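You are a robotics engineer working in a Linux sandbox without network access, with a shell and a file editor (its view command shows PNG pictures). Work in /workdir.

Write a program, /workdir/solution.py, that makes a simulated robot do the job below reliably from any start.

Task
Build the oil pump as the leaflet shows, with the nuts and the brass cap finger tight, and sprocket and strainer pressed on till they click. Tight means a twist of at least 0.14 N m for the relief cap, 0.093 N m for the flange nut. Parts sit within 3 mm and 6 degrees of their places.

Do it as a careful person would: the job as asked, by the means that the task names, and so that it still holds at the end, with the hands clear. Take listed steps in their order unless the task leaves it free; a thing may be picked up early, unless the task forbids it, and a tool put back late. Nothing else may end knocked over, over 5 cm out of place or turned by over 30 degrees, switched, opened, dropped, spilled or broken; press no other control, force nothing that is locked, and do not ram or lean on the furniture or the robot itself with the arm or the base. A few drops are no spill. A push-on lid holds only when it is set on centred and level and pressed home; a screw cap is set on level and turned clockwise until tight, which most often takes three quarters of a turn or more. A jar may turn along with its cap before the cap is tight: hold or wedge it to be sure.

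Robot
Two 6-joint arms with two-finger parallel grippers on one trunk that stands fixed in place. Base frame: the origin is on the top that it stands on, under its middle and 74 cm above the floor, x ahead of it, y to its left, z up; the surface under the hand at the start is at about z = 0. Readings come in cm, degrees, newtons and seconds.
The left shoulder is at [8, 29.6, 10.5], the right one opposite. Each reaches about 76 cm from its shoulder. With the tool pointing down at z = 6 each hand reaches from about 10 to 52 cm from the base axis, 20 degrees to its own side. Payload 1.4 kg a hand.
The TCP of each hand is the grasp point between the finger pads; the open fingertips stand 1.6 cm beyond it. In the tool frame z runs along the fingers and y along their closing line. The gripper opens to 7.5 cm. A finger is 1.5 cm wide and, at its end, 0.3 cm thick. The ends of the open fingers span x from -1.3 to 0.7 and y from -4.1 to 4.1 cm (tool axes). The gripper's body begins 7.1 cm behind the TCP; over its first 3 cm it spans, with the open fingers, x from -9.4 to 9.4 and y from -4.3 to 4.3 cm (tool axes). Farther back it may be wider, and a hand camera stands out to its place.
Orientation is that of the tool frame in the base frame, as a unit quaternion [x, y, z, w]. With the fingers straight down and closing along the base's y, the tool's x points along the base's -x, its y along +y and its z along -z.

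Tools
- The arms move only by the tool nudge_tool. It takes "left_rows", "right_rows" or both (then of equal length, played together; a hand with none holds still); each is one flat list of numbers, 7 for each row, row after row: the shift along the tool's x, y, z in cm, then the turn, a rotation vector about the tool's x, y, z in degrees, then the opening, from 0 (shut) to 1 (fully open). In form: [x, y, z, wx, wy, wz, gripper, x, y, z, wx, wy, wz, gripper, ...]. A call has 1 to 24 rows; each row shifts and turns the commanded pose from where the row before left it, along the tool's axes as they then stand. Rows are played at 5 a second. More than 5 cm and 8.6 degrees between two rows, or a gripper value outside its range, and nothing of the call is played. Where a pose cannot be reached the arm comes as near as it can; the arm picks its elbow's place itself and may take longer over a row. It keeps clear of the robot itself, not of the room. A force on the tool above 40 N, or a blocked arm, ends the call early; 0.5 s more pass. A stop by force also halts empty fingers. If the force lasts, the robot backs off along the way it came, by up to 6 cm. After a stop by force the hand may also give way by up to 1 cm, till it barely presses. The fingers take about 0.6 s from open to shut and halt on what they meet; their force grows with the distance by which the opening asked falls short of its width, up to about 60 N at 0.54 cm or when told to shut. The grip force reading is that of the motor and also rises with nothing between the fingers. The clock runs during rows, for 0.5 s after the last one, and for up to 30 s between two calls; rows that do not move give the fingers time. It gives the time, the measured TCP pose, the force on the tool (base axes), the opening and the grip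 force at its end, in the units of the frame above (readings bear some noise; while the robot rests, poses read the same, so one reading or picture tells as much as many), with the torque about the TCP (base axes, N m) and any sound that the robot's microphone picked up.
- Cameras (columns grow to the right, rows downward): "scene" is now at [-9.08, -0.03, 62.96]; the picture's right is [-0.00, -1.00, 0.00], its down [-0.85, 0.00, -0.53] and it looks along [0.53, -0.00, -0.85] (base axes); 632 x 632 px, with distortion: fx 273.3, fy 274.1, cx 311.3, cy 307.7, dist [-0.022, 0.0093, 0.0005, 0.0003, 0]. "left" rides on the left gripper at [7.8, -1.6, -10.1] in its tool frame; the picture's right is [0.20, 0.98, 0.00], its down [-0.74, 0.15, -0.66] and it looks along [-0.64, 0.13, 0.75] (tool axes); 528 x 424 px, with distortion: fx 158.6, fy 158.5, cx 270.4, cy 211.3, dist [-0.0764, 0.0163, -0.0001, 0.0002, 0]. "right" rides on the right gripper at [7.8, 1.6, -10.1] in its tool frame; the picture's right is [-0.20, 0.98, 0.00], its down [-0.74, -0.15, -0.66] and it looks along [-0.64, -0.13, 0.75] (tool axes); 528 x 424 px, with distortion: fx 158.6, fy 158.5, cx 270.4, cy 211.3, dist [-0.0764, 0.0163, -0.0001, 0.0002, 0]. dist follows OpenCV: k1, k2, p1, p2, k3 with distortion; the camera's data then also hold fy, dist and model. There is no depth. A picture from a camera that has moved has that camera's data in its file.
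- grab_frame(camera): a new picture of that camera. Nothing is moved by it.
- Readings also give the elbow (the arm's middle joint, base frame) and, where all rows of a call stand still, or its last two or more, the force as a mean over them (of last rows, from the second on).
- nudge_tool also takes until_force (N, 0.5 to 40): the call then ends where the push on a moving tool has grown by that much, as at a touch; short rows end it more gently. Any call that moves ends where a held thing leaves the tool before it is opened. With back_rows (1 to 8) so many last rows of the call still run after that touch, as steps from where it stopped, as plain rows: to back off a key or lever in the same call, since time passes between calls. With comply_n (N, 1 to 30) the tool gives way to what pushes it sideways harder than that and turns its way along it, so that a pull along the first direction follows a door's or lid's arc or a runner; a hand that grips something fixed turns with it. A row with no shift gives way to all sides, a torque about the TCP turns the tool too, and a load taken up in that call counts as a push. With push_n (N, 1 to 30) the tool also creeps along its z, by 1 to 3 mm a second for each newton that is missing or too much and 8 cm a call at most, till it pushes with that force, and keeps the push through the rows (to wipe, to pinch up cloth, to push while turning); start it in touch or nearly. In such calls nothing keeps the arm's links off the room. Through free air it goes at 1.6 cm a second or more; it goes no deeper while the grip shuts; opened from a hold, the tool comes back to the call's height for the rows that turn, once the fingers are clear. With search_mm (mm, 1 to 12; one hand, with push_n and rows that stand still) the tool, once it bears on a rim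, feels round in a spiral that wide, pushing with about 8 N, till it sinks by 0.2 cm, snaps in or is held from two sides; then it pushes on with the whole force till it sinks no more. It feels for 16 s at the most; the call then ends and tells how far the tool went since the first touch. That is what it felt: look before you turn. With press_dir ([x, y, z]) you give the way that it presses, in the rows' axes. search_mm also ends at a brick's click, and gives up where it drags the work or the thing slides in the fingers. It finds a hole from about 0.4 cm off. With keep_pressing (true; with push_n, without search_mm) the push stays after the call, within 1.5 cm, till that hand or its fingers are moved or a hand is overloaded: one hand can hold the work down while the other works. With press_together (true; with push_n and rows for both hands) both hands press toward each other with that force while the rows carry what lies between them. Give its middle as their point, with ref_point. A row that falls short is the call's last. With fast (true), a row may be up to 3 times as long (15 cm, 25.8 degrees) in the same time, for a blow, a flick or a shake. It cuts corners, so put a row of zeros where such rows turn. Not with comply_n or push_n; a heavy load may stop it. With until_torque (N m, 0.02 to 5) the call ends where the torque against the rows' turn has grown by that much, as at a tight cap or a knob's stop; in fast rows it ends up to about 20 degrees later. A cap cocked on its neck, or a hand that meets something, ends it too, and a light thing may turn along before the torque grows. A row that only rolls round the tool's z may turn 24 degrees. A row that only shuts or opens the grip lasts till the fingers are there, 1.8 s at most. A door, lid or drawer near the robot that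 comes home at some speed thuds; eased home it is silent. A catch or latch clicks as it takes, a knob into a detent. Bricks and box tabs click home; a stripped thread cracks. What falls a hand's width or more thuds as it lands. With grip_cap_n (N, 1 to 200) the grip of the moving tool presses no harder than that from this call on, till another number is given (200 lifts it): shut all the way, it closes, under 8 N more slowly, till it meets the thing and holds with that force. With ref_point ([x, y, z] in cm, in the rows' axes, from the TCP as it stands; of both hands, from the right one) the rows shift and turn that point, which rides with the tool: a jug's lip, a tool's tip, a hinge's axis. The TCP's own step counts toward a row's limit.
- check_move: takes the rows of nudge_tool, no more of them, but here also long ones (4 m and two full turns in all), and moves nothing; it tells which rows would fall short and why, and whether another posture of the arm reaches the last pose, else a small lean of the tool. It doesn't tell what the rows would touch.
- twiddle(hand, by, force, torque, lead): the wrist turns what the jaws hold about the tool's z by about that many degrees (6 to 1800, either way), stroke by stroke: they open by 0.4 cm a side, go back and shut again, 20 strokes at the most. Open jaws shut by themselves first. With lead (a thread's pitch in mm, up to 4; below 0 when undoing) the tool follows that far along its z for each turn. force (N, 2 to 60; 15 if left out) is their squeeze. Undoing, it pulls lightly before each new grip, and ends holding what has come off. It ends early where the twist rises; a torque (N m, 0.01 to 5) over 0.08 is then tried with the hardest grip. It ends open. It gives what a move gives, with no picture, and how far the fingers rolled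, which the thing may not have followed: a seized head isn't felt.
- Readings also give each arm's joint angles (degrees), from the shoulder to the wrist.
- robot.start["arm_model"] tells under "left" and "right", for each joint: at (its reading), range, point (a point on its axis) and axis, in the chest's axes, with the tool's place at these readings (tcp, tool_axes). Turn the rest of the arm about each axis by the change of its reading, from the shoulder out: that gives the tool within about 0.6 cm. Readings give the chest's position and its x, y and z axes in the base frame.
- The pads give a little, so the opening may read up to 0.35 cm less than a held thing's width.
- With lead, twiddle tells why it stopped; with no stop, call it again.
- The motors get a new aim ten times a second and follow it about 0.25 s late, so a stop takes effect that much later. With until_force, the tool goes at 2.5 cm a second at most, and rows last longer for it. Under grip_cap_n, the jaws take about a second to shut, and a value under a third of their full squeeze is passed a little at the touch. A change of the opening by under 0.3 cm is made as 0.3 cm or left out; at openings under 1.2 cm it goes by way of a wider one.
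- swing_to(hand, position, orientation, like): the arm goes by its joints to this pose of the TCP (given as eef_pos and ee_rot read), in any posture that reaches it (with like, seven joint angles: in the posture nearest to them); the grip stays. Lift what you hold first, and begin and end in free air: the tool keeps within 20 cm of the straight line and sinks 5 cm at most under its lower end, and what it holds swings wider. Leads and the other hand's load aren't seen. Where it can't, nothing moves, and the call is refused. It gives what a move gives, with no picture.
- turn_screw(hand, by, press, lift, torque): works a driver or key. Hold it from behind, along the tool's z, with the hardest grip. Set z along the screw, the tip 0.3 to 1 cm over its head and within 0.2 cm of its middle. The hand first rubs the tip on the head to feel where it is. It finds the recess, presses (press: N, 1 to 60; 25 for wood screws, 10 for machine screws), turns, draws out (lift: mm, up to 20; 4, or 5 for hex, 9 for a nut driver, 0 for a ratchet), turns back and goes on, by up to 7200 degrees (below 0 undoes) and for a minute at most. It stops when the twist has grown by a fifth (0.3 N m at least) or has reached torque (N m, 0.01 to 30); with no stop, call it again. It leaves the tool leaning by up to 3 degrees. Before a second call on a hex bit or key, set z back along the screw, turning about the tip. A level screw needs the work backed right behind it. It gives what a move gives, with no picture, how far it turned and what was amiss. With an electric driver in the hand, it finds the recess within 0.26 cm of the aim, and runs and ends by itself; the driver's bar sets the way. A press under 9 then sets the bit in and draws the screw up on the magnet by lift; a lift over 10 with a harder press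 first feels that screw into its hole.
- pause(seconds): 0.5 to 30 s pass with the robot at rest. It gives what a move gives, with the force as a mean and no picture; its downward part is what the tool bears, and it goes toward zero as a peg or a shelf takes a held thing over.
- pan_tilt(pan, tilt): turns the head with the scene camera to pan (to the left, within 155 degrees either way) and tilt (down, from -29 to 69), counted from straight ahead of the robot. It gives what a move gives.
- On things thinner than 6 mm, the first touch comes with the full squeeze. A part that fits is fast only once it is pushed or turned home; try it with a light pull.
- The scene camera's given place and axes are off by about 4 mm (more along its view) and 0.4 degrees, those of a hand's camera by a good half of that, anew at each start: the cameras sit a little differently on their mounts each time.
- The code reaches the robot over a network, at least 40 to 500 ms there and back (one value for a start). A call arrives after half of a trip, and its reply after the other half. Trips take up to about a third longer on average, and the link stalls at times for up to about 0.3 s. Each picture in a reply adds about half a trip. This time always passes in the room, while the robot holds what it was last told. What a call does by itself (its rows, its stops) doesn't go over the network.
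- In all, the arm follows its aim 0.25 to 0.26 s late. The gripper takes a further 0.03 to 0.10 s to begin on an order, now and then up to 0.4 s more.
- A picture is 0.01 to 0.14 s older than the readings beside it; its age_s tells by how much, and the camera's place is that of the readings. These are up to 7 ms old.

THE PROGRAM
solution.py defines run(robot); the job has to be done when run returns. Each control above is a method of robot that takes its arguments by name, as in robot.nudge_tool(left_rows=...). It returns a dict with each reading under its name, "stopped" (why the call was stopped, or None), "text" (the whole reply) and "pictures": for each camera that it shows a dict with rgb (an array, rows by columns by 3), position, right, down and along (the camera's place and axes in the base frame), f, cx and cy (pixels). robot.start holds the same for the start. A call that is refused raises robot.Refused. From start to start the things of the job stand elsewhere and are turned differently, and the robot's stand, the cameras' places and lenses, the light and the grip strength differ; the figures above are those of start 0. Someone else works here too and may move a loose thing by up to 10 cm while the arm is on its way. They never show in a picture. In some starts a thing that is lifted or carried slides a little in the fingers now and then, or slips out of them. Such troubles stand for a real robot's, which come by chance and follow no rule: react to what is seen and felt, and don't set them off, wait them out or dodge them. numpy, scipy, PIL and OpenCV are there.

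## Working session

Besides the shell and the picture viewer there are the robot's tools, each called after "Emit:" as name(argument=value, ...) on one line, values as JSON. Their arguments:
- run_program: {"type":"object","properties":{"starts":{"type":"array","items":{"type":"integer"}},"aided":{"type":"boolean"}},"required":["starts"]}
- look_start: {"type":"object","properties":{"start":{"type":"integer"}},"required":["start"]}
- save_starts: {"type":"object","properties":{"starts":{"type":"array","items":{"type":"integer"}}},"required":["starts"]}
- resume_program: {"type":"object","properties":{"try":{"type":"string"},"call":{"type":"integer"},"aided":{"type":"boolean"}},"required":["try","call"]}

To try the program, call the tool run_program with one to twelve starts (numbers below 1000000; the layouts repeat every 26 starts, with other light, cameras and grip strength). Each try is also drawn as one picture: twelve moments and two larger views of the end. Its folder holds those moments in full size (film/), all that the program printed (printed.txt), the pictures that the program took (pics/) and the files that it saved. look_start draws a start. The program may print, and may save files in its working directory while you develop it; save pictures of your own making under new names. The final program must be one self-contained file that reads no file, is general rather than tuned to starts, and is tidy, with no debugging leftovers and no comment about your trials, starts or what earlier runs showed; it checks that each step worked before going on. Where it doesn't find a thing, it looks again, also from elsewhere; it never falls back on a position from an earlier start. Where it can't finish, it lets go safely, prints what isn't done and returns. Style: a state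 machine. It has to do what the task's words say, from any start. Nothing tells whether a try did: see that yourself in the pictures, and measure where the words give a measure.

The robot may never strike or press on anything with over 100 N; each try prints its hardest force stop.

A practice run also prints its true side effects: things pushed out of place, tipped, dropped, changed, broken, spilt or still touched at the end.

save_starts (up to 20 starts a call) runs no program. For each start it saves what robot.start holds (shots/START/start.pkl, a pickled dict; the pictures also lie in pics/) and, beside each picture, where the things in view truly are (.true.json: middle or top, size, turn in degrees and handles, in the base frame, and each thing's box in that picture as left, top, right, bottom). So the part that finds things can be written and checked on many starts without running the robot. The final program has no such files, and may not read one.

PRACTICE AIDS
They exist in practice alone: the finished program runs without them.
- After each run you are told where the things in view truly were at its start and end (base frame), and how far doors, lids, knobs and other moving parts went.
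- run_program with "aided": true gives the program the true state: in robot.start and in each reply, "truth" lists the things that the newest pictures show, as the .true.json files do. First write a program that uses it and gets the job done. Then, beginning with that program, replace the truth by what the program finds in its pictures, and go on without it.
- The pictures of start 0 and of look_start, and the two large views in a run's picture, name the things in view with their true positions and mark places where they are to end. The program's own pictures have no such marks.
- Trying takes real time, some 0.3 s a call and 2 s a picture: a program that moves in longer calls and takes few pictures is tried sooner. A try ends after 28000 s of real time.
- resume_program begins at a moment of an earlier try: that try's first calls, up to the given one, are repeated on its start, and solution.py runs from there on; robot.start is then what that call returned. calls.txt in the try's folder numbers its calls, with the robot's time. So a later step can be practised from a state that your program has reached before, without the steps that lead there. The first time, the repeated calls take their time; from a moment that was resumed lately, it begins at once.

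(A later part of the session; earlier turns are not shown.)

```bash
cd /workdir && cat src/p92_job.py src/p91_hands.py | head -c 29000
```

```text
# ---------------------------------------------------------------------------
# The state machine
# ---------------------------------------------------------------------------

SETBACKS_ALLOWED, GRASPS_TRIED = 12, 8


class State(Enum):
    GET_READY = auto()
    SEARCH = auto()
    INSPECT = auto()
    SLIDE = auto()
    TAKE = auto()
    SET_DOWN = auto()
    SET_IN = auto()
    PRESS = auto()
    LET_GO = auto()
    SCREW = auto()
    CHECK = auto()
    REGRIP = auto()
    RECOVER = auto()
    FINISH = auto()
    DONE = auto()


class Job:
    """Each state has a method of its name that does its work and gives the next state."""

    def __init__(self, robot):
        readings = dict(robot.start)
        self.robot = robot
        self.bench = Bench([Arm(robot, readings, name) for name in SIDE])
        self.lookout = Lookout(robot, self.bench)
        self.fitter = Fitter(self.bench, self.lookout)
        self.to_do = list(STEPS)
        self.thing = self.grasp = self.taken_from = self.seat = None
        self.proven = self.felt_for = False

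    def run(self):
        state = State.GET_READY
        while state is not State.DONE and self.bench.setbacks < 2 * SETBACKS_ALLOWED:
            try:
                state = getattr(self, state.name.lower())()
            except Exception as trouble:
                print(f"Setback in {state.name}: {trouble}")
                self.bench.setbacks += 1
                state = State.RECOVER
        for arm in self.bench.arms:
            if arm.load:
                self.fitter.let_down(arm)
        print("Not done: " + ", ".join(step.kind.name for step in self.to_do) if self.to_do else "The pump is built.")

    @property
    def step(self):
        return self.to_do[0]

    @property
    def arm(self):
        return self.grasp.arm

    def seats(self):
        """The poses in which the step's part may end."""
        body, headings = self.bench.body.pose, np.array(ALL_ROUND)
        if self.step.kind is LID:
            headings = np.zeros(1)
        elif self.step.kind is SHORT:
            mate = next(thing for thing in self.bench.fixed if thing.kind is LONG)
            headings = np.arange(SHORT.period / 2, 360, SHORT.period) - bearing((inverse(body) @ mate.pose)[:3, 0])
        return body @ shift(*self.step.place, self.step.home) @ turn_z(headings)

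    def kinds_to_do(self):
        return [step.kind for step in self.to_do]

    def planners(self, things):
        """Yields things, each with a way to choose a grasp for some arms: to its seat, or to a better place on the bench."""
        for sure, choose, thing in itertools.product((True, False), (choose_grasp, choose_relay), things):
            if not (sure and choose is choose_relay and self.bench.setbacks > SETBACKS_ALLOWED / 2):
                yield thing, partial(choose, self.bench, thing, Errand(self.seats(), self.step.stations, sure))
        for thing in things:
            yield thing, partial(choose_slide, self.bench, thing)

    def plan(self, things, arms):
        """The first plan that works out for any of the things that is of the step's kind."""
        things = [thing for thing in things if thing.kind is self.step.kind]
        for arm in arms:
            arm.shunned = []
        for thing, choose in self.planners(things):
            for grasp in itertools.islice(iter(partial(choose, arms), None), GRASPS_TRIED):
                grasp.arm.opening = grasp.opening
                if self.bench.has_way(grasp.arm, thing.pose @ grasp.tool):
                    return thing, grasp
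                grasp.arm.shunned.append(grasp.arm.joints_at(thing.pose @ grasp.tool))
        return None, None

    def is_in_seat(self):
        """Whether the part in the hand is deep in its seat or, if it has just slipped out, may have dropped in."""
        foot = self.arm.load_pose[:3, 3]
        height = self.step.deep if self.arm.width > EMPTY_GRIP else self.step.clear + 2 * HOVER
        return foot[2] < height and length((foot - self.seats()[0, :3, 3])[:2]) < ON_AXIS

    def get_ready(self):
        for arm in self.bench.arms:
            heading = turn_z(arm.joints[0] * arm.side)
            over_bench = shift(*arm_root(arm.side)[:2], 13) @ heading @ shift(17, 0, 0) @ turn_y(5) @ POINTING_DOWN
            arm.follow([joints_for(arm.side, over_bench)])
            arm.renew_aim()
            arm.find_camera()
            arm.follow([np.r_[arm.aim[0], DRAWN_IN[1:]], PARKED])
        self.lookout.find_fixtures()
        for arm in self.bench.arms:
            self.lookout.walk_round_body(arm)
        return State.SEARCH

    def search(self):
        if self.lookout.in_doubt([self.step.kind]):
            self.lookout.search(self.kinds_to_do())
        if self.lookout.missing([self.step.kind]):
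            self.bench.setbacks += SETBACKS_ALLOWED // 3
            raise Setback(f"the {self.step.kind.name} is not to be found")
        return State.INSPECT

    def inspect(self):
        things = sorted((thing for thing in self.bench.loose if thing.kind is self.step.kind),
                        key=lambda thing: -thing.support)
        first = self.bench.setbacks // 3 % len(things)
        things = things[first:] + things[:first]
        arms = self.lookout.keenest(things[0].middle, self.bench.arms) if self.bench.setbacks % 2 else self.bench.arms
        thing, grasp = self.plan(things, arms)
        arm, parts = self.lookout.inspect((thing or things[0]).middle, [grasp.arm] if grasp else self.bench.arms,
                                          self.kinds_to_do())
        self.thing, self.grasp = self.plan(parts, [arm] if arm else [])
        if self.grasp is None:
            raise Setback(f"there is no {self.step.kind.name} to be gripped where it was seen")
        return State.TAKE if self.grasp.width else State.SLIDE

    def slide(self):
        self.fitter.slide(self.thing, self.grasp)
        self.bench.setbacks += 1
        return State.SEARCH

    def take(self):
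        self.taken_from = self.thing.pose
        self.fitter.take(self.thing, self.grasp)
        for_seat = length(self.grasp.target[:3, 3] - self.seats()[0, :3, 3]) < 0.1
        return State.SET_IN if for_seat else State.SET_DOWN

    def set_down(self):
        self.fitter.set_down(self.grasp)
        self.bench.setbacks += 1
        return State.SEARCH if self.bench.setbacks <= SETBACKS_ALLOWED else State.FINISH

    def set_in(self):
        self.seat, self.proven, self.felt_for = self.grasp.target, False, False
        self.fitter.set_in(self.arm, self.step, self.seat)
        return State.PRESS if self.step.clicks and not self.arm.heard_click else State.LET_GO

    def press(self):
        self.fitter.push(self.arm, self.step, self.step.force)
        return State.LET_GO

    def let_go(self):
        self.proven |= self.step.clicks and self.arm.heard_click
        self.arm.relax()
        left = straying(self.seat, self.arm.load_pose)
        self.thing.pose = self.seat @ shift(0, 0, max(left[2], 0)) @ turn_z(left[5])
        self.bench.fixed.append(self.thing)
        self.fitter.let_go(self.arm, self.thing, self.grasp.width)
        return State.SCREW if self.step.pitch else State.CHECK

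    def screw(self):
        self.felt_for = True
        self.grasp = self.fitter.screw(self.step, self.thing, self.seat)
        self.proven = True
        return State.CHECK

    def check(self):
        """A step is done when its part is down on its seat and has clicked, is tight, or else is seen or felt there."""
        step, found = self.step, self.fitter.look_over(self.arm, self.thing, self.seat)
        if self.felt_for and not self.proven and not (found and found.support > PLAIN_SUPPORT):
            self.lookout.search(self.kinds_to_do())
            if step.kind not in self.lookout.missing(self.kinds_to_do()):
                self.bench.fixed.remove(self.thing)
                raise Setback(f"the {step.kind.name} has come off its seat")
        if found:
            seen = straying(self.seat, found.pose)
            self.thing.pose = self.seat @ shift(0, 0, max(seen[2], 0)) @ turn_z(seen[5])
            self.proven |= not (step.pitch or step.clicks)
        if self.thing.pose[2, 3] > step.home + HEIGHT_TOLERANCE or not self.proven:
            self.bench.setbacks += 2
            if self.bench.setbacks > SETBACKS_ALLOWED:
                return State.FINISH
            return State.SCREW if step.pitch else State.REGRIP
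        self.thing.pose[2, 3] = step.home
        self.to_do.pop(0)
        self.thing, self.bench.setbacks = None, 0
        return State.SEARCH if self.to_do else State.FINISH

    def regrip(self):
        self.felt_for = True
        self.grasp = self.fitter.regrip(self.thing)
        self.proven |= not self.step.clicks
        self.arm.heard_click = False
        return State.PRESS

    def recover(self):
        if self.bench.body is None:
            return State.GET_READY if self.bench.setbacks < 3 else State.DONE
        for arm in self.bench.arms:
            if arm.load and self.is_in_seat():
                return State.LET_GO
            if not arm.is_parked:
                arm.relax()
                if arm.load is None or arm.width < EMPTY_GRIP:
                    arm.load = None
                    arm.set_opening(arm.width + 1.0)
                self.fitter.draw_back(arm)
            if arm.load:
                self.grasp.target = choose_place(self.bench, self.grasp, self.taken_from)
                return State.SET_DOWN
        if not self.to_do or self.bench.setbacks > SETBACKS_ALLOWED:
            return State.FINISH
        return State.CHECK if self.thing in self.bench.fixed else State.SEARCH

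    def finish(self):
        self.bench.park()
        return State.DONE


def run(robot):
    Job(robot).run()
# ---------------------------------------------------------------------------
# Handling: taking, setting down, setting in, pressing and screwing
# ---------------------------------------------------------------------------

HOVER, EMPTY_GRIP = 0.3, 0.25
GUIDED_DEPTH, HEIGHT_TOLERANCE, ON_AXIS = 0.25, 0.22, 0.9
FEELING_FORCE, SLIDING_FORCE = 12.0, 4.0
RUNNING_SQUEEZE, RUNNING_TORQUE, FULL_SQUEEZE = 25, 0.15, 60
# Two rounds of tries to get a part in: shifted along the camera's view and across it (cm), and turned.
PECKS = (((0, 0, 0), (0, 0, 1), (0.17, 0, -1), (-0.17, 0, 2)),
         ((0, 0, 0), (0.34, 0, 0.5), (-0.34, 0, 0), (0, 0.15, 0), (0, -0.15, 0)))
PADS = shift(pad_point(0.25))
# How far a part may have moved between the pads: along the tool's axes (cm), and about its x and y (degrees).
HELD_FAST, SLID, SWUNG = (0.1, 0.03, 0.07, 0.3, 1), (0.3, 0.03, 0.3, 0.4, 2), (0.08, 0.03, 0.08, 0.4, 5)


class Fitter:
    def __init__(self, bench, lookout):
        self.bench, self.lookout = bench, lookout

    def find_again(self, arm, thing, view):
        """Finds a part anew in a near view; gives the frame and the doubt with which it was looked for."""
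        pivot = resting_pivot(*thing.shape)
        doubt = resting_doubt(thing.kind, thing.pose, 0.3, 3) + np.diag(np.diag(arm.doubt_about(pivot)) * (0, 0, 1, 1, 1, 0))
        found = best_fit(thing.solid, [thing.pose], view, doubt, pivot, self.bench.shapes(thing))
        if found.support < 0.6 * thing.support:
            raise Setback(f"the {thing.kind.name} is no longer where it was seen")
        thing.pose = found.pose
        return pivot, doubt

    def slide(self, thing, touch):
        """Slides a part over the bench under the tips of the shut fingers."""
        arm, way = touch.arm, (touch.target - thing.pose)[:3, 3]
        arm.opening = touch.opening
        self.bench.travel(arm, backed_off(thing.pose @ touch.tool))
        self.find_again(arm, thing, arm.look())
        arm.move(shift(0, 0, HOVER) @ thing.pose @ touch.tool, pace=1)
        arm.settle(shift(0, 0, HOVER) @ thing.pose @ touch.tool, 0.15, 3)
        with contextlib.suppress(FellShort):
            for _ in range(3):
                arm.bear_down(FINGERTIP, SLIDING_FORCE + min(self.bench.setbacks, 5))
        arm.move(shift(way) @ arm.goal, pace=0.5)
        thing.pose = touch.target
        arm.relax()
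        arm.move(LIFT @ arm.goal, pace=1)

    def take(self, thing, grasp):
        """Goes in to a part with two looks on the way, grips it and lifts it."""
        arm = grasp.arm
        arm.opening = grasp.opening
        self.bench.travel(arm, backed_off(thing.pose @ grasp.tool))
        far = arm.look()
        pivot, doubt = self.find_again(arm, thing, far)
        arm.move(backed_off(thing.pose @ grasp.tool, 1.2), pace=1.5)
        thing.pose = fit(*thing.shape, [far, arm.look()], doubt + covariance((0, 0, 0.12, 0, 0, 0)),
                         pivot, self.bench.shapes(thing), (3, 2, 1.5, 1.5)).pose
        self.grip(thing, grasp, unit(far.eye - thing.middle))
        self.bench.loose.remove(thing)
        arm.move(LIFT @ arm.goal, pace=1)

    def grip(self, thing, grasp, line_of_sight):
        """Shuts the hand on a part; where it meets a wider place lower down, the part is nearer than it seemed."""
        arm = grasp.arm
        for nearer in (0, 0.25, 0.25):
            if nearer:
                arm.set_opening(grasp.opening)
                thing.pose = shift(nearer * line_of_sight) @ thing.pose
            arm.move(thing.pose @ grasp.tool, pace=1)
            arm.settle(thing.pose @ grasp.tool, 0.07, 3)
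            arm.set_opening(0, grip_cap_n=thing.kind.squeeze)
            if arm.width - grasp.width < 0.15:
                break
        if not -0.32 < arm.width - grasp.width < 0.15:
            raise Setback(f"the grip on the {thing.kind.name} reads {arm.width} cm instead of {grasp.width} cm")
        slip = (inverse(arm.pose) @ thing.pose @ grasp.tool @ PADS - PADS)[:3, 3]
        thing.pose = shift(slip * (1, 0, 1)) @ inverse(grasp.tool)
        arm.load = thing

    def regrip(self, thing):
        """Takes hold again of a part that stands in its seat. Gives the grasp."""
        errands = (Errand(thing.pose[None], sure=sure) for sure in (True, False))
        grasp = next(filter(None, (choose_grasp(self.bench, thing, errand, self.bench.arms) for errand in errands)), None)
        if grasp is None:
            raise Setback(f"no hand has room to grip the {thing.kind.name} again")
        arm = grasp.arm
        arm.opening = grasp.opening
        self.bench.travel(arm, backed_off(thing.pose @ grasp.tool))
        self.lookout.look(arm)
        arm.settle(backed_off(thing.pose @ grasp.tool), 0.15, 2)
        self.grip(thing, grasp, UP)
        self.bench.fixed.remove(thing)
        return grasp

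    def fit_load(self, arm, view, pose, doubt=None):
        """The fit, in the tool frame, of the part in the hand: close to a pose there, or within a wider doubt of it."""
        if arm.width < EMPTY_GRIP:
            raise Setback(f"the {arm.load.kind.name} has slipped out")
        tool = view.pose @ inverse(arm.mount)
        solid, spin, others = arm.load.solid, 1.0 if arm.load.kind.period else 0.3, self.bench.shapes()
        if doubt:
            found = best_fit(solid, [tool @ pose], view, (*doubt, spin), tool @ PADS, others, 1500)
        else:
            found = fit(solid, tool @ pose, [view], (*HELD_FAST, spin), tool @ PADS, others, (3, 2, 1.5, 1.5))
        found.pose = inverse(tool) @ found.pose
        return found

    def look_at_load(self, arm, view):
        """Finds how the part sits in the fingers; tells whether the view leaves no doubt about that."""
        kept, slid = (self.fit_load(arm, view, arm.load.pose, doubt) for doubt in (None, SLID))
        gain = (slid.support - kept.support) * (min(kept.count, slid.count) > 40)
        arm.load.pose = slid.pose if gain > 0.08 and slid.support > 0.55 else kept.pose
        return kept.count <= 40 or (gain < 0.05 and kept.support > 0.45)

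    def find_load(self, arm):
        """Looks at the part in the hand and, where it may have slid or swung, again before another background."""
        pose, views = arm.load.pose, [self.lookout.look(arm)]
        if self.look_at_load(arm, views[0]):
            return
        arm.move(LIFT @ arm.goal @ shift(0, 1, 0), pace=1.5)
        views.append(self.lookout.look(arm))
        guesses_ = [(0.0, pose)] + [(0.04, self.fit_load(arm, view, pose, SLID).pose) for view in views]
        guesses_ += [(0.14, self.fit_load(arm, views[1], PADS @ turn_y(swing) @ inverse(PADS) @ pose, SWUNG).pose)
                     for swing in (-26, -12, 12, 26)]
        options = []
        for handicap, guess in guesses_:
            first, second = (self.fit_load(arm, view, guess) for view in views)
            if not handicap or second.count > 40:
                options.append((math.sqrt(first.support * second.support) - handicap, second.pose))
        arm.load.pose = max(options, key=lambda option: option[0])[1]

    def bring(self, arm, pose):
        """Brings the part in the hand to a pose nearby."""
        tool = pose @ inverse(arm.load.pose)
        arm.move(tool, pace=1.5)
        arm.settle(tool, point=arm.load.pose[:3, 3])

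    def lower(self, arm, pose, lag=0.9):
        """Lets the part in the hand down, straight through a pose, till the hand trails its goal by lag."""
        for _ in range(14):
            trailing = (arm.pose - arm.goal)[:3, 3]
            if trailing[2] > lag or (trailing[2] > 0 and length(trailing) > 1.2):
                return
            miss = pose[:3, 3] - arm.load_pose[:3, 3]
            in_the_air = trailing[2] < lag / 2 and length(trailing) < 0.8 and miss[2] < 0.1
            arm.move(shift(*miss[:2] * in_the_air / 2, -lag / 2) @ arm.goal)
        raise Setback(f"the {arm.load.kind.name} met nothing on its way down")

    def push(self, arm, step, limit):
        """Bears down on the part, harder whenever it does not give, up to a limit or till it clicks."""
        force = 5.0
        for _ in range(25):
            before = arm.pose[2, 3]
            arm.bear_down(arm.load.pose[:3, 3], force)
            force += 3 * (before - arm.pose[2, 3] < 0.2)
            if force > limit or (step.clicks and arm.heard_click):
                break
        arm.bear_down(arm.load.pose[:3, 3], 2)

    def seen_foot(self, arm):
        """Where the part's foot is, going by a picture of it and the pump body, since the arm bends under load."""
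        view, body = arm.look(), self.bench.body
        found = fit(BODY, body.pose, [view], (0.15, 0.15, 0.15, 0.6, 0.6, 0.6), shift(arm.pose[:3, 3]),
                    self.bench.shapes(body) + [(arm.load.solid, arm.load_pose)], (5, 4, 3, 2, 1.5, 1.5))
        if found.support > 0.45 and found.count > 40:
            view.pose = body.pose @ inverse(found.pose) @ view.pose
        self.look_at_load(arm, view)
        return (view.pose @ inverse(arm.mount) @ arm.load.pose)[:3, 3]

    def let_go(self, arm, thing, width):
        """Opens the hand as far as there is room, without leaving it wedged, and draws it back."""
        opening = free_opening(self.bench, arm, arm.pose, width, thing) or width + 0.6
        arm.load = None
        arm.set_opening(min(opening, width + 1.2))
        if arm.width < arm.opening - 0.4:
            arm.set_opening(arm.width - 0.12)
        self.draw_back(arm)

    def draw_back(self, arm, rise=STAND_OFF):
        """Takes the hand away along its fingers, or else upward, as far as the arm allows."""
        for share in (1, 0.6, 0.3):
            for pose in (backed_off(arm.goal, rise * share), shift(0, 0, rise * share) @ arm.goal)[bool(arm.load):]:
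                if ease(arm.joints_at(pose)) > 0:
                    with contextlib.suppress(FellShort):
                        return arm.move(pose, pace=1)

    def set_down(self, grasp):
        """Lays the part in the hand on the bench: as planned or, if it has slid too far for that, as it hangs."""
        arm, thing, pose = grasp.arm, grasp.arm.load, grasp.target
        joints = arm.joints_at(pose @ inverse(thing.pose))
        if not (ease(joints) > 2 and self.bench.clearance(arm, joints, grasp.width)[0] > -0.1):
            pose = pose @ grasp.tool @ thing.pose
            pose = shift(0, 0, -apply(pose, thing.solid.corners)[:, 2].min()) @ pose
        self.bench.travel(arm, shift(0, 0, 1.0) @ pose @ inverse(thing.pose))
        self.look_at_load(arm, arm.look())
        self.bring(arm, shift(0, 0, HOVER) @ pose)
        self.lower(arm, pose, 0.5)
        arm.relax()
        thing.pose = pose
        self.bench.loose.append(thing)
        self.let_go(arm, thing, arm.width)

    def let_down(self, arm):
        """The last resort: lets the part in the hand down right where it is, and opens the hand."""
        with contextlib.suppress(Setback):
            self.lower(arm, arm.load_pose)
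        with contextlib.suppress(Setback):
            self.let_go(arm, arm.load, arm.width)

    def set_in(self, arm, step, seat):
        """Sets the part in the hand onto its seat."""
        def above(height):
            return shift(0, 0, height - step.home) @ seat

        self.bench.travel(arm, above(step.clear + 0.8) @ inverse(arm.load.pose))
        arm.heard_click, force = False, FEELING_FORCE
        for pecks in PECKS:
            if pecks is not PECKS[0]:
                self.bring(arm, above(step.clear + 0.8))
            self.find_load(arm)
            if step.clear > step.mouth:
                self.bring(arm, above(step.clear + HOVER))
            for along, across, spin in pecks:
                aside = apply(turn_z(bearing(arm.pose[:3, 1])), (across, along, 0))
                mouth = shift(aside) @ above(step.mouth) @ turn_z(spin * (8 if step.kind is SHORT else 0.5))
                foot = self.peck(arm, step, mouth, min(force, step.force))
                is_in = foot[2] < step.deep and length((foot - seat[:3, 3])[:2]) < ON_AXIS
                if is_in and (not step.pitch or self.start_thread(arm)):
                    return
                force += 2
        raise Setback(f"the {step.kind.name} does not go in")

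    def peck(self, arm, step, mouth, force):
        """Lowers the part through a pose and pushes: with a force, and once it is guided, harder. Gives its foot."""
        self.bring(arm, shift(0, 0, HOVER) @ mouth)
        self.look_at_load(arm, self.lookout.look(arm))
        arm.settle(shift(0, 0, HOVER) @ mouth @ inverse(arm.load.pose), point=arm.load.pose[:3, 3])
        self.lower(arm, mouth)
        foot = self.seen_foot(arm)
        for guided in (False, True):
            if foot[2] > step.rest + HEIGHT_TOLERANCE / 2 and (foot[2] < step.mouth - GUIDED_DEPTH) == guided:
                self.push(arm, step, step.force if guided else force)
                foot = self.seen_foot(arm)
        return foot

    def start_thread(self, arm):
        """Gives the part in the hand its first turn under a light push; tells whether it then stands a light pull."""
        arm.bear_down(arm.load.pose[:3, 3], 6)
        arm.move(*(turn_about(arm.load_pose[:3, 3], -angle * UP) @ arm.goal for angle in np.linspace(0, FIRST_TURN, 12)))
        arm.relax()
        low = arm.pose
        arm.move(shift(0, 0, 1.4) @ low, pace=0.5)
        held = arm.pose[2, 3] - low[2, 3] < 0.7
        if held:
            arm.move(low, pace=0.5)
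        return held

    def see_seated(self, arm, thing, *other_poses):
        """The fit of a part on its seat, seen from where the hand is, or None if it does not show."""
        doubt = (0.05, 0.05, 0.25, 0.5, 0.5, min(thing.kind.period / 5, 3 if thing.kind is LID else 15) + 0.01)
        view = self.lookout.look(arm)
        found = best_fit(thing.solid, [thing.pose, *other_poses], view, doubt, others=self.bench.shapes(thing), tries=1500)
        return found if found.support > 0.42 and found.count > 25 else None

    def look_over(self, arm, thing, seat):
        """The lowest fit of a part on its seat, seen from other sides too unless it shows at home; or None."""
        fits, eyes = [], []
        while arm:
            found = self.see_seated(arm, thing, shift(0, 0, seat[2, 3] - thing.pose[2, 3]) @ thing.pose)
            if found and found.pose[2, 3] > seat[2, 3] - 0.3:
                fits.append(found)
            eyes.append(apply(arm.pose, arm.mount[:3, 3]))
            enough = len(eyes) > 3 or any(found.pose[2, 3] < seat[2, 3] + HEIGHT_TOLERANCE for found in fits)
            arm = None if enough else self.lookout.face(thing.middle, self.bench.arms, eyes)
        return min(fits, key=lambda found: found.pose[2, 3], default=None)

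    def screw(self, step, thing, seat):
        """Runs a part down its thread, stroke by stroke, and tightens it. Gives the grasp that did it."""
        grasp, least, most = choose_turning(self.bench, thing, seat)
        arm, sweep = grasp.arm, min((most - least - 10) // 60 * 60, 180)
        first, last = (least + most + sweep) / 2, (least + most - sweep) / 2

        def tool(heading, rise):
            return shift(0, 0, rise) @ seat @ turn_z(heading) @ grasp.tool

        def swing(start, end, rise, pace, **options):
            arm.move(*tool(np.linspace(start, end, int(abs(end - start) / pace) + 2)[1:], rise), **options)

        def look():
            seen = straying(thing.pose, (self.see_seated(arm, thing) or thing).pose)
            thing.pose = thing.pose @ shift(0, 0, seen[2]) @ turn_z(seen[5] * (abs(seen[5]) > 10))

        def on_flats():
            return first + 5 - (first + 5 - bearing((inverse(seat) @ thing.pose)[:3, 0])) % 60

        arm.opening, slowly, misses = grasp.opening, False, 0
        self.bench.travel(arm, tool(on_flats(), TURNING_STAND_OFF))
        look()
        arm.move(tool(on_flats(), TURNING_STAND_OFF))
        for stroke in range(int(12 * 360 / sweep)):
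            start, rise = on_flats(), max(thing.pose[2, 3] - step.home, 0.0)
            arm.move(tool(start, rise), pace=1)
            arm.settle(tool(start, rise), 0.12, 2)
            arm.set_opening(0, grip_cap_n=FULL_SQUEEZE if slowly else RUNNING_SQUEEZE)
            if not 0.85 * grasp.width < arm.width < 1.35 * grasp.width:
                misses += 1
                if misses > 2:
                    raise Setback(f"the {step.kind.name} is not on its thread")
                arm.set_opening(grasp.opening)
                look()
                continue
            try:
                if slowly:
                    swing(start, last, rise - 0.1, 4, until_torque=step.torque)
                else:
                    swing(start, last, rise - 0.3, 22, fast=True, until_torque=RUNNING_TORQUE)
                slowly |= rise < step.pitch / 4
            except Tightened:
                if slowly:
                    thing.pose = shift(0, 0, rise) @ seat @ turn_z(straying(tool(0, 0), arm.pose)[5])
                    self.let_go(arm, thing, grasp.opening - 0.6)
                    return grasp
                slowly = True
            end = last + wrap(difference(tool(last, 0), arm.pose)[5] - 90) + 90
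            thing.pose = shift(0, 0, rise - step.pitch * (start - end) / 360) @ seat @ turn_z(end)
            arm.opening = grasp.opening
            arm.move(tool(end, rise), tool(end, rise))
            swing(end, on_flats(), rise, 22, fast=True)
            if slowly or stroke % 2:
                look()
        raise Setback(f"the {step.kind.name} does not get tight")
```

```bash
cd /workdir && cat src/p92_job.py src/p91_hands.py | tail -c +29001; cat src/p90_lookout.py
```

```text
# ---------------------------------------------------------------------------
# Looking: from the head for leads, then from a hand to tell what lies there
# ---------------------------------------------------------------------------

HEAD_TILT = 54
MOST_VIEWS = 4
RACKS = ((LARGE_RACK, shift(-26.06, 4.06, 0)), (SMALL_RACK, shift(26.0, 4.3, 0)))


class Lookout:
    def __init__(self, robot, bench):
        self.robot, self.bench = robot, bench
        self.leads, self.visited, self.puzzles = [], [], []

    def overview(self, pan):
        self.robot.pan_tilt(pan=pan, tilt=HEAD_TILT)
        view = View(self.robot.grab_frame(camera="scene")["pictures"]["scene"])
        for arm in self.bench.arms:
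            view.leave_out(*arm.balls_at(arm.joints, FULL_OPENING))
        return view

    def find_fixtures(self):
        """Finds the pump body, the racks that flank it and the leaflet, with the arms swung aside if need be."""
        bench = self.bench
        for swing, pan in itertools.product((0, -35, 30), (20, -20, 55)):
            for arm in bench.arms:
                arm.follow([PARKED + (swing, 0, 0, 0, 0, 0)])
            body = find_body(self.overview(pan))
            view = self.overview(pan if body is None else bearing(body[:3, 3]))
            body = find_body(view)
            leaflet = None if body is None else find_leaflet(view, body)
            if leaflet is not None:
                bench.body = Thing(BODY, body)
                bench.fixed += [bench.body, Thing(LEAFLET, leaflet, leeway=0.7)]
                bench.fixed += [Thing(rack, body @ pose, leeway=0.2) for rack, pose in RACKS]
                bench.bounds.append(Thing(BACK_WALL, body))
                return
        raise Setback("the pump body and the leaflet are not to be seen")

    def look(self, arm, bearings_within=28.0):
        """A view from a hand, which takes its bearings from the pump body if that is near."""
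        view, body = arm.look(), self.bench.body
        if length(view.eye - body.middle) < bearings_within:
            carried = [(arm.load.solid, arm.load_pose)] if arm.load else []
            arm.take_bearings(view, body.pose, self.bench.shapes(body) + carried)
        return view

    def face(self, point, arms, used=()):
        """Brings a hand's camera before a point; gives its arm, or None if no arm gets there."""
        for arm, tool in itertools.islice(viewpoints(self.bench, point, arms, used), 0, 12, 4):
            arm.opening = FULL_OPENING
            try:
                self.bench.travel(arm, tool)
                return arm
            except NoWay:
                continue
        return None

    def walk_round_body(self, arm):
        """Lets an arm take its bearings from three sides."""
        eyes = []
        while len(eyes) < 3 and self.face(self.bench.body.middle, [arm], eyes):
            eyes.append(self.look(arm, np.inf).eye)

    def fixtures(self):
        return [thing.shape for thing in self.bench.fixed + self.bench.feet]

    def note_leads(self, view, reach):
        """Notes the places of blobs that no known thing explains; gives the mask of what is hidden."""
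        unseen = blind_spots(view, self.fixtures(), 0.6) | hidden_by(view, [thing.shape for thing in self.bench.loose], 1.2)
        self.leads += [place for _, place in blobs(view, unseen)
                       if self.bench.in_workplace(place) and length(place - view.eye) < reach]
        return unseen

    def keenest(self, place, arms):
        """Those of the arms whose cameras have least often left it in doubt what lies at a place."""
        doubts = Counter(arm for spot, arm in self.puzzles if length((spot - place)[:2]) < INSPECTED_RADIUS)
        return [arm for arm in arms if doubts[arm] == min(doubts[other] for other in arms)]

    def inspect(self, place, arms, kinds):
        """Finds out anew what lies at a place. Gives the arm that looked, and the parts."""
        self.visited.append(place)
        arm = self.face(place, self.keenest(place, arms)) or self.face(place, arms)
        if arm is None:
            return None, []
        view, parts = self.look(arm), []
        self.refit_racks(view, place)
        if blob_at(view, blind_spots(view, self.fixtures(), 0.3), place) is not None:
            parts = self.make_out(arm, [view], place, [kind for kind in KINDS if kind in kinds])
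            if not any(part.certain for part in parts):
                self.puzzles.append((place, arm))
        self.bench.loose = parts + [thing for thing in self.bench.loose if length((thing.middle - place)[:2]) > 2
                                    and all(length(thing.middle - part.middle) > 2.2 for part in parts)]
        self.note_leads(view, 35)
        return arm, parts

    def make_out(self, arm, views, place, kinds):
        """Looks from a second side, and from more while in doubt, to tell the parts at a place."""
        findings = []
        for turn_ in range(MOST_VIEWS):
            if turn_ != 1 and self.face(place, [arm], [view.eye for view in views]):
                views.append(self.look(arm))
            first = turn_ % len(views)
            parts = find_parts(views[first:] + views[:first], place, kinds, self.fixtures())
            findings += [parts] * bool(parts)
            if (parts and parts[0].certain) or (turn_ and not findings):
                return parts
        return findings[-1]

    def refit_racks(self, view, place):
        for thing in self.bench.fixed:
            if thing.solid in (LARGE_RACK, SMALL_RACK) and length(thing.middle - place) < thing.solid.radius + 8:
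                found = best_fit(thing.solid, [thing.pose], view, (0.5, 0.5, 0.02, 0.02, 0.02, 0.7),
                                 others=self.bench.shapes(thing), tries=1000)
                if found.support > 0.5 and found.count > 60:
                    thing.pose = found.pose

    def missing(self, kinds, certain=False):
        """Those of the kinds, some of which may be listed more than once, that are not known to lie about."""
        return Counter(kinds) - Counter(thing.kind for thing in self.bench.loose if thing.certain >= certain)

    def in_doubt(self, kinds):
        """Whether a part of these kinds may lie elsewhere than it is thought to."""
        return self.missing(kinds, certain=True) or self.bench.setbacks > 3

    def follow_leads(self, kinds):
        while self.in_doubt(kinds):
            self.leads = [lead for lead in self.leads
                          if all(length((lead - place)[:2]) > 2.5 for place in self.visited)
                          and all(length((lead - thing.middle)[:2]) > max(2.0, thing.solid.radius * 0.7)
                                  for thing in self.bench.loose)]
            if not self.leads:
                return
            last = self.visited[-1] if self.visited else self.bench.body.middle
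            self.inspect(min(self.leads, key=lambda lead: length(lead - last)), self.bench.arms, kinds)

    def search(self, kinds):
        """Follows up all leads, and then looks over the whole workplace, till parts of these kinds are known."""
        bench = self.bench
        bench.park()
        self.leads, self.visited = [], []
        view = self.overview(bearing(bench.body.middle))
        unseen = self.note_leads(view, np.inf)
        self.follow_leads(kinds)
        grid = np.column_stack(combinations(np.arange(-48, 49, 16), (-26, -12, 2, 16), [PART_LEVEL]))
        grid = apply(bench.body.pose, grid)
        hidden = view.sample(view.project(grid), cv2.blur(unseen.astype(np.float32), (41, 41)))
        sweep = list(grid[np.argsort(-hidden)])
        too_many = Counter(thing.kind for thing in bench.loose) - Counter(kinds)
        for thing in sorted(bench.loose, key=lambda thing: -thing.support):
            sweep.insert(0 if thing.kind in too_many else 10, thing.middle)
        while sweep and self.missing(kinds):
            self.inspect(sweep.pop(0), bench.arms, kinds)
            self.follow_leads(kinds)
```

```bash
cd /workdir && cat src/p6_arm.py src/p35_kinds.py
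```

```text
# ---------------------------------------------------------------------------
# An arm. Its readings come from its motors, so it learns how far the hand lies
# off them from the pictures that its camera takes of the pump body.
# ---------------------------------------------------------------------------

class Setback(Exception):
    """A step did not work out."""


class NoWay(Setback):
    """An arm cannot get to where it should go."""


class FellShort(Setback):
    """The robot ended a move early, to keep clear of itself."""


class Tightened(Setback):
    """A turning hand was stopped by the twist that it met."""


ROW_SHIFT, ROW_TURN, ROWS_IN_CALL = 4.0, 8.0, 24
HAND_MIDDLE = (-4.4, 0.0, -11.0)
SAG = np.array([0, 0.011, 0, 0.038, 0.06, 0])
SLACK = np.array([0.12, 0, 0, 0, 0.03, 0.065])
DRAG = np.array([0.1, 0.25, 0.15, 0.12, 0.12, 0.1])
JOINT_STIFFNESS = np.radians([80, 80, 80, 10, 10, 10])
# The errors: of the six joints' zeros, of the root's place and tilt, and of the hand in the present posture.
ZEROS, ROOT, POSTURE = slice(0, 6), slice(6, 11), slice(11, 17)
ERROR_MEAN = np.r_[np.zeros(6), 0, 0, -0.35, 0, -0.8, np.zeros(6)]
ERROR_SPREAD = np.r_[1.2, 0.6, 0.9, 2.0, 1.8, 2.6, 1.0, 0.6, 0.2, 0.25, 0.3, 0.05, 0.05, 0.05, 0.2, 0.2, 0.2]


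class Arm:
    def __init__(self, robot, readings, name):
        self.robot, self.readings, self.name, self.side = robot, readings, name, SIDE[name]
        self.mount = camera_mount(self.side)
        self.errors, self.doubt = ERROR_MEAN.copy(), covariance(ERROR_SPREAD)
        self.slack, self.drag = np.zeros(6), np.zeros(6)
        self.aim, self.parking = self.joints, PARKED
        self.opening = FULL_OPENING
        self.load = None
        self.heard_click = False
        self.barred, self.shunned = [], []

    @property
    def joints(self):
        tool = shift(self.readings[self.name + "_eef_pos"])
        tool[:3, :3] = Rotation.from_quat(self.readings[self.name + "_ee_rot"]).as_matrix()
        solved = joints_for(self.side, tool)
        read = np.delete(self.readings[self.name + "_joint angles"], 2)
        return solved if np.abs(solved - read).max() < 3 else read

    @property
    def width(self):
        return self.readings[self.name + "_grip_width"]

    @property
    def pose(self):
        return self.pose_at(self.joints + self.slack)

    @property
    def goal(self):
        return self.pose_at(self.aim + self.slack)

    @property
    def load_pose(self):
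        return self.pose @ self.load.pose

    @property
    def is_parked(self):
        return length(self.aim - self.parking) < 1

    def _frames(self, errors):
        root = errors[ROOT]
        return (shift(root[:3]) @ turn_about(arm_root(self.side), (*root[3:], 0)),
                shift(errors[POSTURE][:3]) @ turn(errors[POSTURE][3:]))

    def _sag(self, joints):
        return -SAG * joint_motions(self.side, joints, HAND_MIDDLE)[..., 2]

    def pose_at(self, joints, errors=None):
        """Where the tool truly is at these motor angles."""
        errors = self.errors if errors is None else errors
        root, hand = self._frames(errors)
        return root @ link_frames(self.side, joints + errors[ZEROS] + self._sag(joints))[6] @ hand

    def joints_at(self, pose):
        """The motor angles that truly bring the tool to a pose, or to each of many."""
        root, hand = self._frames(self.errors)
        joints = joints_for(self.side, inverse(root) @ pose @ inverse(hand)) - self.errors[ZEROS]
        return joints - self._sag(joints)

    def balls_at(self, joints, opening, load=None):
        carried = np.zeros((0, 4)) if load is None else load.balls()
        centres, radii = arm_balls(self.side, joints + self.errors[ZEROS] + self._sag(joints), opening, carried)
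        return apply(self._frames(self.errors)[0], centres), radii

    def _path(self, waypoints, pace=ROW_SHIFT, swing=ROW_TURN):
        """The motor angles, from the aim on, that lead through waypoints by at most pace cm and swing degrees a row."""
        path = [self.aim]
        for waypoint in np.clip(waypoints, JOINT_LEAST, JOINT_MOST):
            if np.isnan(waypoint).any():
                raise Setback(f"the {self.name} arm is too short")
            steps = self._rows(np.linspace(path[-1], waypoint, 9))
            size = max(np.linalg.norm(steps[:, :3], axis=1).max() / pace, np.linalg.norm(steps[:, 3:6], axis=1).max() / swing)
            path.extend(np.linspace(path[-1], waypoint, int(8 * size) + 2)[1:])

    def _rows(self, path):
        poses = link_frames(self.side, path)[6]
        steps = inverse(poses[:-1]) @ poses[1:]
        return np.c_[steps[:, :3, 3], turn_of(steps), np.full(len(steps), self.opening / FULL_OPENING)]

    def _bar(self, path, text):
        """Notes the posture of a path, if any, that the robot bars to keep clear of itself. Gives its row and shortfall."""
        short = re.search(r"row (\d+):[^)]*short by ([\d.]+) cm", text)
        if short:
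            self.barred.append((path[int(short[1])], self.width))
        return short and (int(short[1]), float(short[2]))

    def is_allowed(self, waypoints, further=()):
        """Whether the robot would let the arm go through waypoints, and then to further postures nearby."""
        if self.load is None and abs(self.width - self.opening) > 0.4:
            self.set_opening(self.opening)
        path = self._path(waypoints)
        some = np.unique(np.linspace(0, len(path) - 1, ROWS_IN_CALL - len(further)).round().astype(int))
        path = np.vstack([path[some], *further])
        with contextlib.suppress(self.robot.Refused):
            reply = self.robot.check_move(**{self.name + "_rows": self._rows(path).ravel().tolist()})
            return not self._bar(path, reply["text"])
        return True

    def follow(self, waypoints, pace=ROW_SHIFT, **options):
        """Moves through motor angles, by at most pace cm a row."""
        path = self._path(waypoints, pace, ROW_TURN * (3 if "fast" in options else 1))
        for first in range(0, len(path) - 1, ROWS_IN_CALL):
            self._play(path[first:first + ROWS_IN_CALL + 1], options)

    def _play(self, path, options):
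        rows, before = self._rows(path), self.joints
        reply = self.robot.nudge_tool(**{self.name + "_rows": rows.ravel().tolist()}, **options)
        self.readings.update(reply)
        after = self.joints
        passed = np.where(np.abs(path[1:] - path[-1]) > 0.6, path[1:], after)
        for change in np.diff(np.vstack([before, passed, after]), axis=0):
            self.slack = np.clip(self.slack - change, -SLACK, SLACK)
        for change in np.diff(path, axis=0):
            self.drag = np.clip(self.drag + change, -DRAG, DRAG)
        self._forget_posture(np.abs(after - before).sum())
        self.heard_click |= any(sound in str(reply.get("heard")) for sound in ("snap", "click"))
        self.aim = path[-1]
        if reply["stopped"] or "out of reach" in reply["text"]:
            self.aim = after
            if reply["stopped"]:
                raise (Tightened if "torque grew" in reply["stopped"] else Setback)(reply["stopped"])
            short = self._bar(path, reply["text"])
            if short:
                row, shortfall = short
                share = min(shortfall / (length(rows[row - 1, :3]) + 0.01), 1)
                self.aim = path[row] + share * (path[row - 1] - path[row])
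            raise FellShort(f"a move of the {self.name} arm fell short")

    def renew_aim(self):
        """Gives the motors a known aim; rows only change it, and their errors add up."""
        tool = link_frames(self.side, self.aim)[6]
        with contextlib.suppress(self.robot.Refused):
            self.readings.update(self.robot.swing_to(
                hand=self.name, position=tool[:3, 3].tolist(), like=list(self.readings[self.name + "_joint angles"]),
                orientation=Rotation.from_matrix(tool[:3, :3]).as_quat().tolist()))

    def _forget_posture(self, travel):
        kept = np.ones(len(self.errors))
        kept[POSTURE] = math.exp(-0.1 - travel / 60)
        self.errors = self.errors * kept
        self.doubt = self.doubt * np.outer(kept, kept) + covariance(ERROR_SPREAD * np.sqrt(1 - kept ** 2))

    def move(self, *poses, pace=ROW_SHIFT, **options):
        """Moves the tool's goal through poses along straight lines."""
        line = [self.goal]
        for pose in poses:
            start, step = line[-1], difference(line[-1], pose)
            number = int(max(length(step[:3]) / pace, length(step[3:]) / (3 * ROW_TURN)) * 1.03) + 1
            line += [moved(start, step * (k + 1) / number) for k in range(number)]
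        self.follow(self.joints_at(np.array(line[1:])) - self.slack, pace, **options)

    def settle(self, pose, within=0.05, tries=5, point=(0, 0, 0)):
        """Corrects for the joints' friction till a point of the tool is where the pose puts it."""
        for _ in range(tries):
            miss = apply(pose, point) - apply(self.pose, point)
            if length(miss * (1, 1, 0.5)) < within and length(difference(self.pose, pose)[3:]) < 1.0:
                return
            wanted = self.joints_at(pose)
            needed = wanted - self.joints - self.slack
            wanted += np.where(np.abs(needed) > 0.04, np.sign(needed) * (SLACK + DRAG), self.drag - self.slack)
            self.follow([wanted + 0.85 * np.clip(self.aim - self.joints - self.drag, -2, 2)])

    def bear_down(self, point, force):
        """Aims the motors so that a point of the tool, which rests on something, presses straight down."""
        joints = self.joints
        torques = -force * joint_motions(self.side, joints, point)[:, 2] / 100
        self.follow([joints + torques / JOINT_STIFFNESS], 0.6)

    def relax(self):
        with contextlib.suppress(FellShort):
            self.follow([self.joints])

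    def set_opening(self, opening, **options):
        self.opening = float(np.clip(opening, 0, FULL_OPENING))
        self.follow([self.aim], **options)

    def _picture(self):
        view = View(self.robot.grab_frame(camera=self.name)["pictures"][self.name])
        view.pose = self.mount
        view.usable[int(view.centre[1] + 0.3 * view.focal[1]):] = 0
        return view

    def look(self):
        """A picture from the hand's camera, with the hand's own parts left out."""
        view = self._picture()
        for layer, _ in fingers(round(self.width, 1)).layers:
            corners = np.vstack(layer.rings())
            if layer.low == FINGER[0][0]:
                corners = np.r_[corners, corners - (0, 0, 1.7)]
            cv2.fillConvexPoly(view.usable, cv2.convexHull(np.round(view.project(corners)).astype(np.int32)), 0)
        view.usable = cv2.erode(view.usable, np.ones((3, 3), np.uint8))
        view.pose = self.pose @ self.mount
        return view

    def find_camera(self):
        """Finds how the camera sits on the hand from pictures of the fingers."""
        views, shapes = [], []
        for opening in (FULL_OPENING, 1.2, 3.4):
            self.set_opening(opening)
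            views.append(self._picture())
            shapes.append(fingers(round(self.width, 2)))
        found = fit(shapes, np.eye(4), views, (0.17, 0.17, 0.17, 0.12, 0.12, 0.12), shift(views[0].eye),
                    reaches=(6, 5, 3, 2, 1.5, 1.5))
        if found.support > 0.4:
            self.mount = inverse(found.pose) @ self.mount

    def _slopes(self, frame):
        """How a thing would seem to stray, along and about a frame's axes, with each of the errors."""
        joints, tool = self.joints + self.slack, self.pose
        return np.column_stack([straying(frame, tool @ inverse(self.pose_at(joints, self.errors + 0.01 * nudge)) @ frame)
                                for nudge in np.eye(len(self.errors))]) / 0.01

    def doubt_about(self, frame):
        """The covariance with which a thing in a frame may seem to stray, for all that the arm knows."""
        slopes = self._slopes(frame)
        return slopes @ self.doubt @ slopes.T

    def take_bearings(self, view, body, others=()):
        """Learns from where the pump body shows in a fresh view, and corrects the view's pose."""
        tool, slopes = self.pose, self._slopes(body)
        doubt = slopes @ self.doubt @ slopes.T
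        found = fit(BODY, body, [view], doubt, body, others)
        if found.support < 0.62 or np.trace(doubt[:3, :3]) > 0.1:
            found = max(found, best_fit(BODY, [body], view, doubt, body, others), key=lambda one: one.support)
        if found.support < 0.5 or found.count < 80:
            return False
        gain = self.doubt @ slopes.T @ np.linalg.inv(doubt)
        self.errors = self.errors + gain @ straying(body, found.pose)
        self.doubt = self.doubt - gain @ (doubt - found.doubt) @ gain.T
        self.errors += gain @ (straying(body, found.pose) - straying(body, tool @ inverse(self.pose) @ body))
        view.pose = self.pose @ self.mount
        return True
# ---------------------------------------------------------------------------
# The parts: where each may be gripped, and where it belongs
# ---------------------------------------------------------------------------

ALL_ROUND = tuple(range(0, 360, 15))
FLATS, CORNERS = ALL_ROUND[::4], ALL_ROUND[2::4]
FIRST_TURN = 75


@dataclass
class Hold:
    """A place to grip a part: its height and width there, how well it serves, and from which sides."""
    height: float
    width: float
    merit: float = 0.0
    sides: tuple = ALL_ROUND
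    offset: float = 0.0


GREY, BRASS, RED = range(3)


@dataclass(eq=False)
class Kind:
    """A kind of part, with the tilts at which it can lie.

    It looks the same after each turn by period, or after any turn if that is 0. A grip that leans
    away from its axis by more than lean is not sure to stand a push.
    """
    name: str
    solid: Solid
    period: float
    tilts: tuple
    holds: tuple
    colour: int = GREY
    squeeze: float = 60.0
    lean: float = 30.0

    @cached_property
    def resting_poses(self):
        """For each tilt, poses of all headings with the part's middle over the origin."""
        groups = []
        for tilt in self.tilts:
            headings = np.arange(0, 360 if tilt % 180 else self.period or 1, 12)
            poses = turn_z(headings) @ turn_y(tilt) @ turn_z(self.period / 2) @ shift(-self.solid.middle)
            groups.append(shift(0, 0, -apply(poses[0], self.solid.corners)[:, 2].min()) @ poses)
        return groups


LONG = Kind("long shaft gear", LONG_GEAR, 36, (0, 90, 109), (Hold(5.3, 1.4), Hold(6.6, 1.0, -0.5), Hold(2.4, 3.7, -3)), lean=40)
SHORT = Kind("short shaft gear", SHORT_GEAR, 36, (0, 49, 90, 133), (Hold(4.35, 1.4), Hold(2.9, 3.7, -3)))
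LID = Kind("pump cover", COVER, 360, (0, 180), tuple(Hold(1.65, 2.35, -abs(x), (0, 180), x) for x in (0, 1.2, -1.2)))
FLANGE_NUT = Kind("flange nut", NUT, 60, (0, 100, 180), (Hold(0.98, 1.29, 0, FLATS), Hold(0.98, 1.49, -4, CORNERS)), BRASS, 40)
RELIEF_PISTON = Kind("relief piston", PISTON, 0, (0, 90), (Hold(3.83, 0.6), Hold(1.5, 1.36, -2)))
RELIEF_SPRING = Kind("relief spring", SPRING, 0, (0, 90), (Hold(2.1, 1.2), Hold(1.3, 1.2, -1)), RED, 20)
RELIEF_CAP = Kind("relief cap", CAP, 60, (0, 90, 180), (Hold(1.9, 2.63, 0, FLATS), Hold(1.9, 3.04, -4, CORNERS)), BRASS)
DRIVE = Kind("drive sprocket", SPROCKET, 20, (0, 180), (Hold(1.1, 2.16),), lean=40)
FILTER = Kind("oil strainer", STRAINER, 0, (76, 88, 180), (Hold(6.95, 4.8), Hold(3.4, 1.6, -2)), lean=55)
KINDS = (LONG, SHORT, LID, FLANGE_NUT, RELIEF_PISTON, RELIEF_SPRING, RELIEF_CAP, DRIVE, FILTER)


@dataclass(eq=False)
class Step:
    """A step of the leaflet.

    With its foot above clear the part touches nothing, below mouth it is guided, below deep it may
    be let go of, and at rest it needs a click or turning to get home. force is the most that it is
    pushed with (N). A thread has a pitch (cm) and is turned till its twist has grown by torque (N m).
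    """
    kind: Kind
    place: tuple
    clear: float
    mouth: float
    deep: float
    rest: float
    home: float
    force: float = 8.0
    clicks: bool = False
    pitch: float = 0.0
    torque: float = 0.0

    @property
    def stations(self):
        """The poses beside its seat, in the seat's frame, that the part has to be brought to."""
        return shift(0, 0, self.clear + 0.8 - self.home), turn_z(-FIRST_TURN * bool(self.pitch))


STEPS = (Step(LONG, SHAFTS[0], 4.8, 3.4, 1.8, 1.2, 1.2, 14),
         Step(SHORT, SHAFTS[1], 4.8, 3.4, 1.8, 1.2, 1.2, 14),
         Step(LID, (0, 0), 8.6, 7.0, 5.4, 4.8, 4.8, 14),
         *(Step(FLANGE_NUT, stud, 6.95, 6.95, 6.7, 6.35, 5.6, pitch=0.125, torque=0.2) for stud in STUDS),
         Step(RELIEF_PISTON, VALVE, 5.57, 5.57, 3.2, 2.6, 2.6, 26),
         Step(RELIEF_SPRING, VALVE, 6.8, 6.8, 5.0, 4.6, 4.6, 5),
         Step(RELIEF_CAP, VALVE, 7.3, 5.7, 5.72, 5.5, 4.83, pitch=0.15, torque=0.3),
         Step(DRIVE, SHAFTS[0], 8.6, 8.6, 7.8, 7.2, 7.1, 34, clicks=True),
         Step(FILTER, PORT, 4.8, 4.8, 4.05, 3.45, 3.3, 34, clicks=True))


@dataclass(eq=False)
class Thing:
    """Something on the bench, which the arms keep leeway from; while it is carried, its pose is in the tool frame."""
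    solid: Solid
    pose: np.ndarray
    kind: Kind = None
    support: float = 1.0
    certain: bool = True
    leeway: float = 0.0

    @property
    def middle(self):
        return apply(self.pose, self.solid.middle)

    @property
    def shape(self):
        return self.solid, self.pose

    def balls(self):
        points = self.solid.points[np.linspace(0, len(self.solid.points) - 1, 40).astype(int)]
        return np.c_[apply(self.pose, points), np.zeros(len(points))]
```

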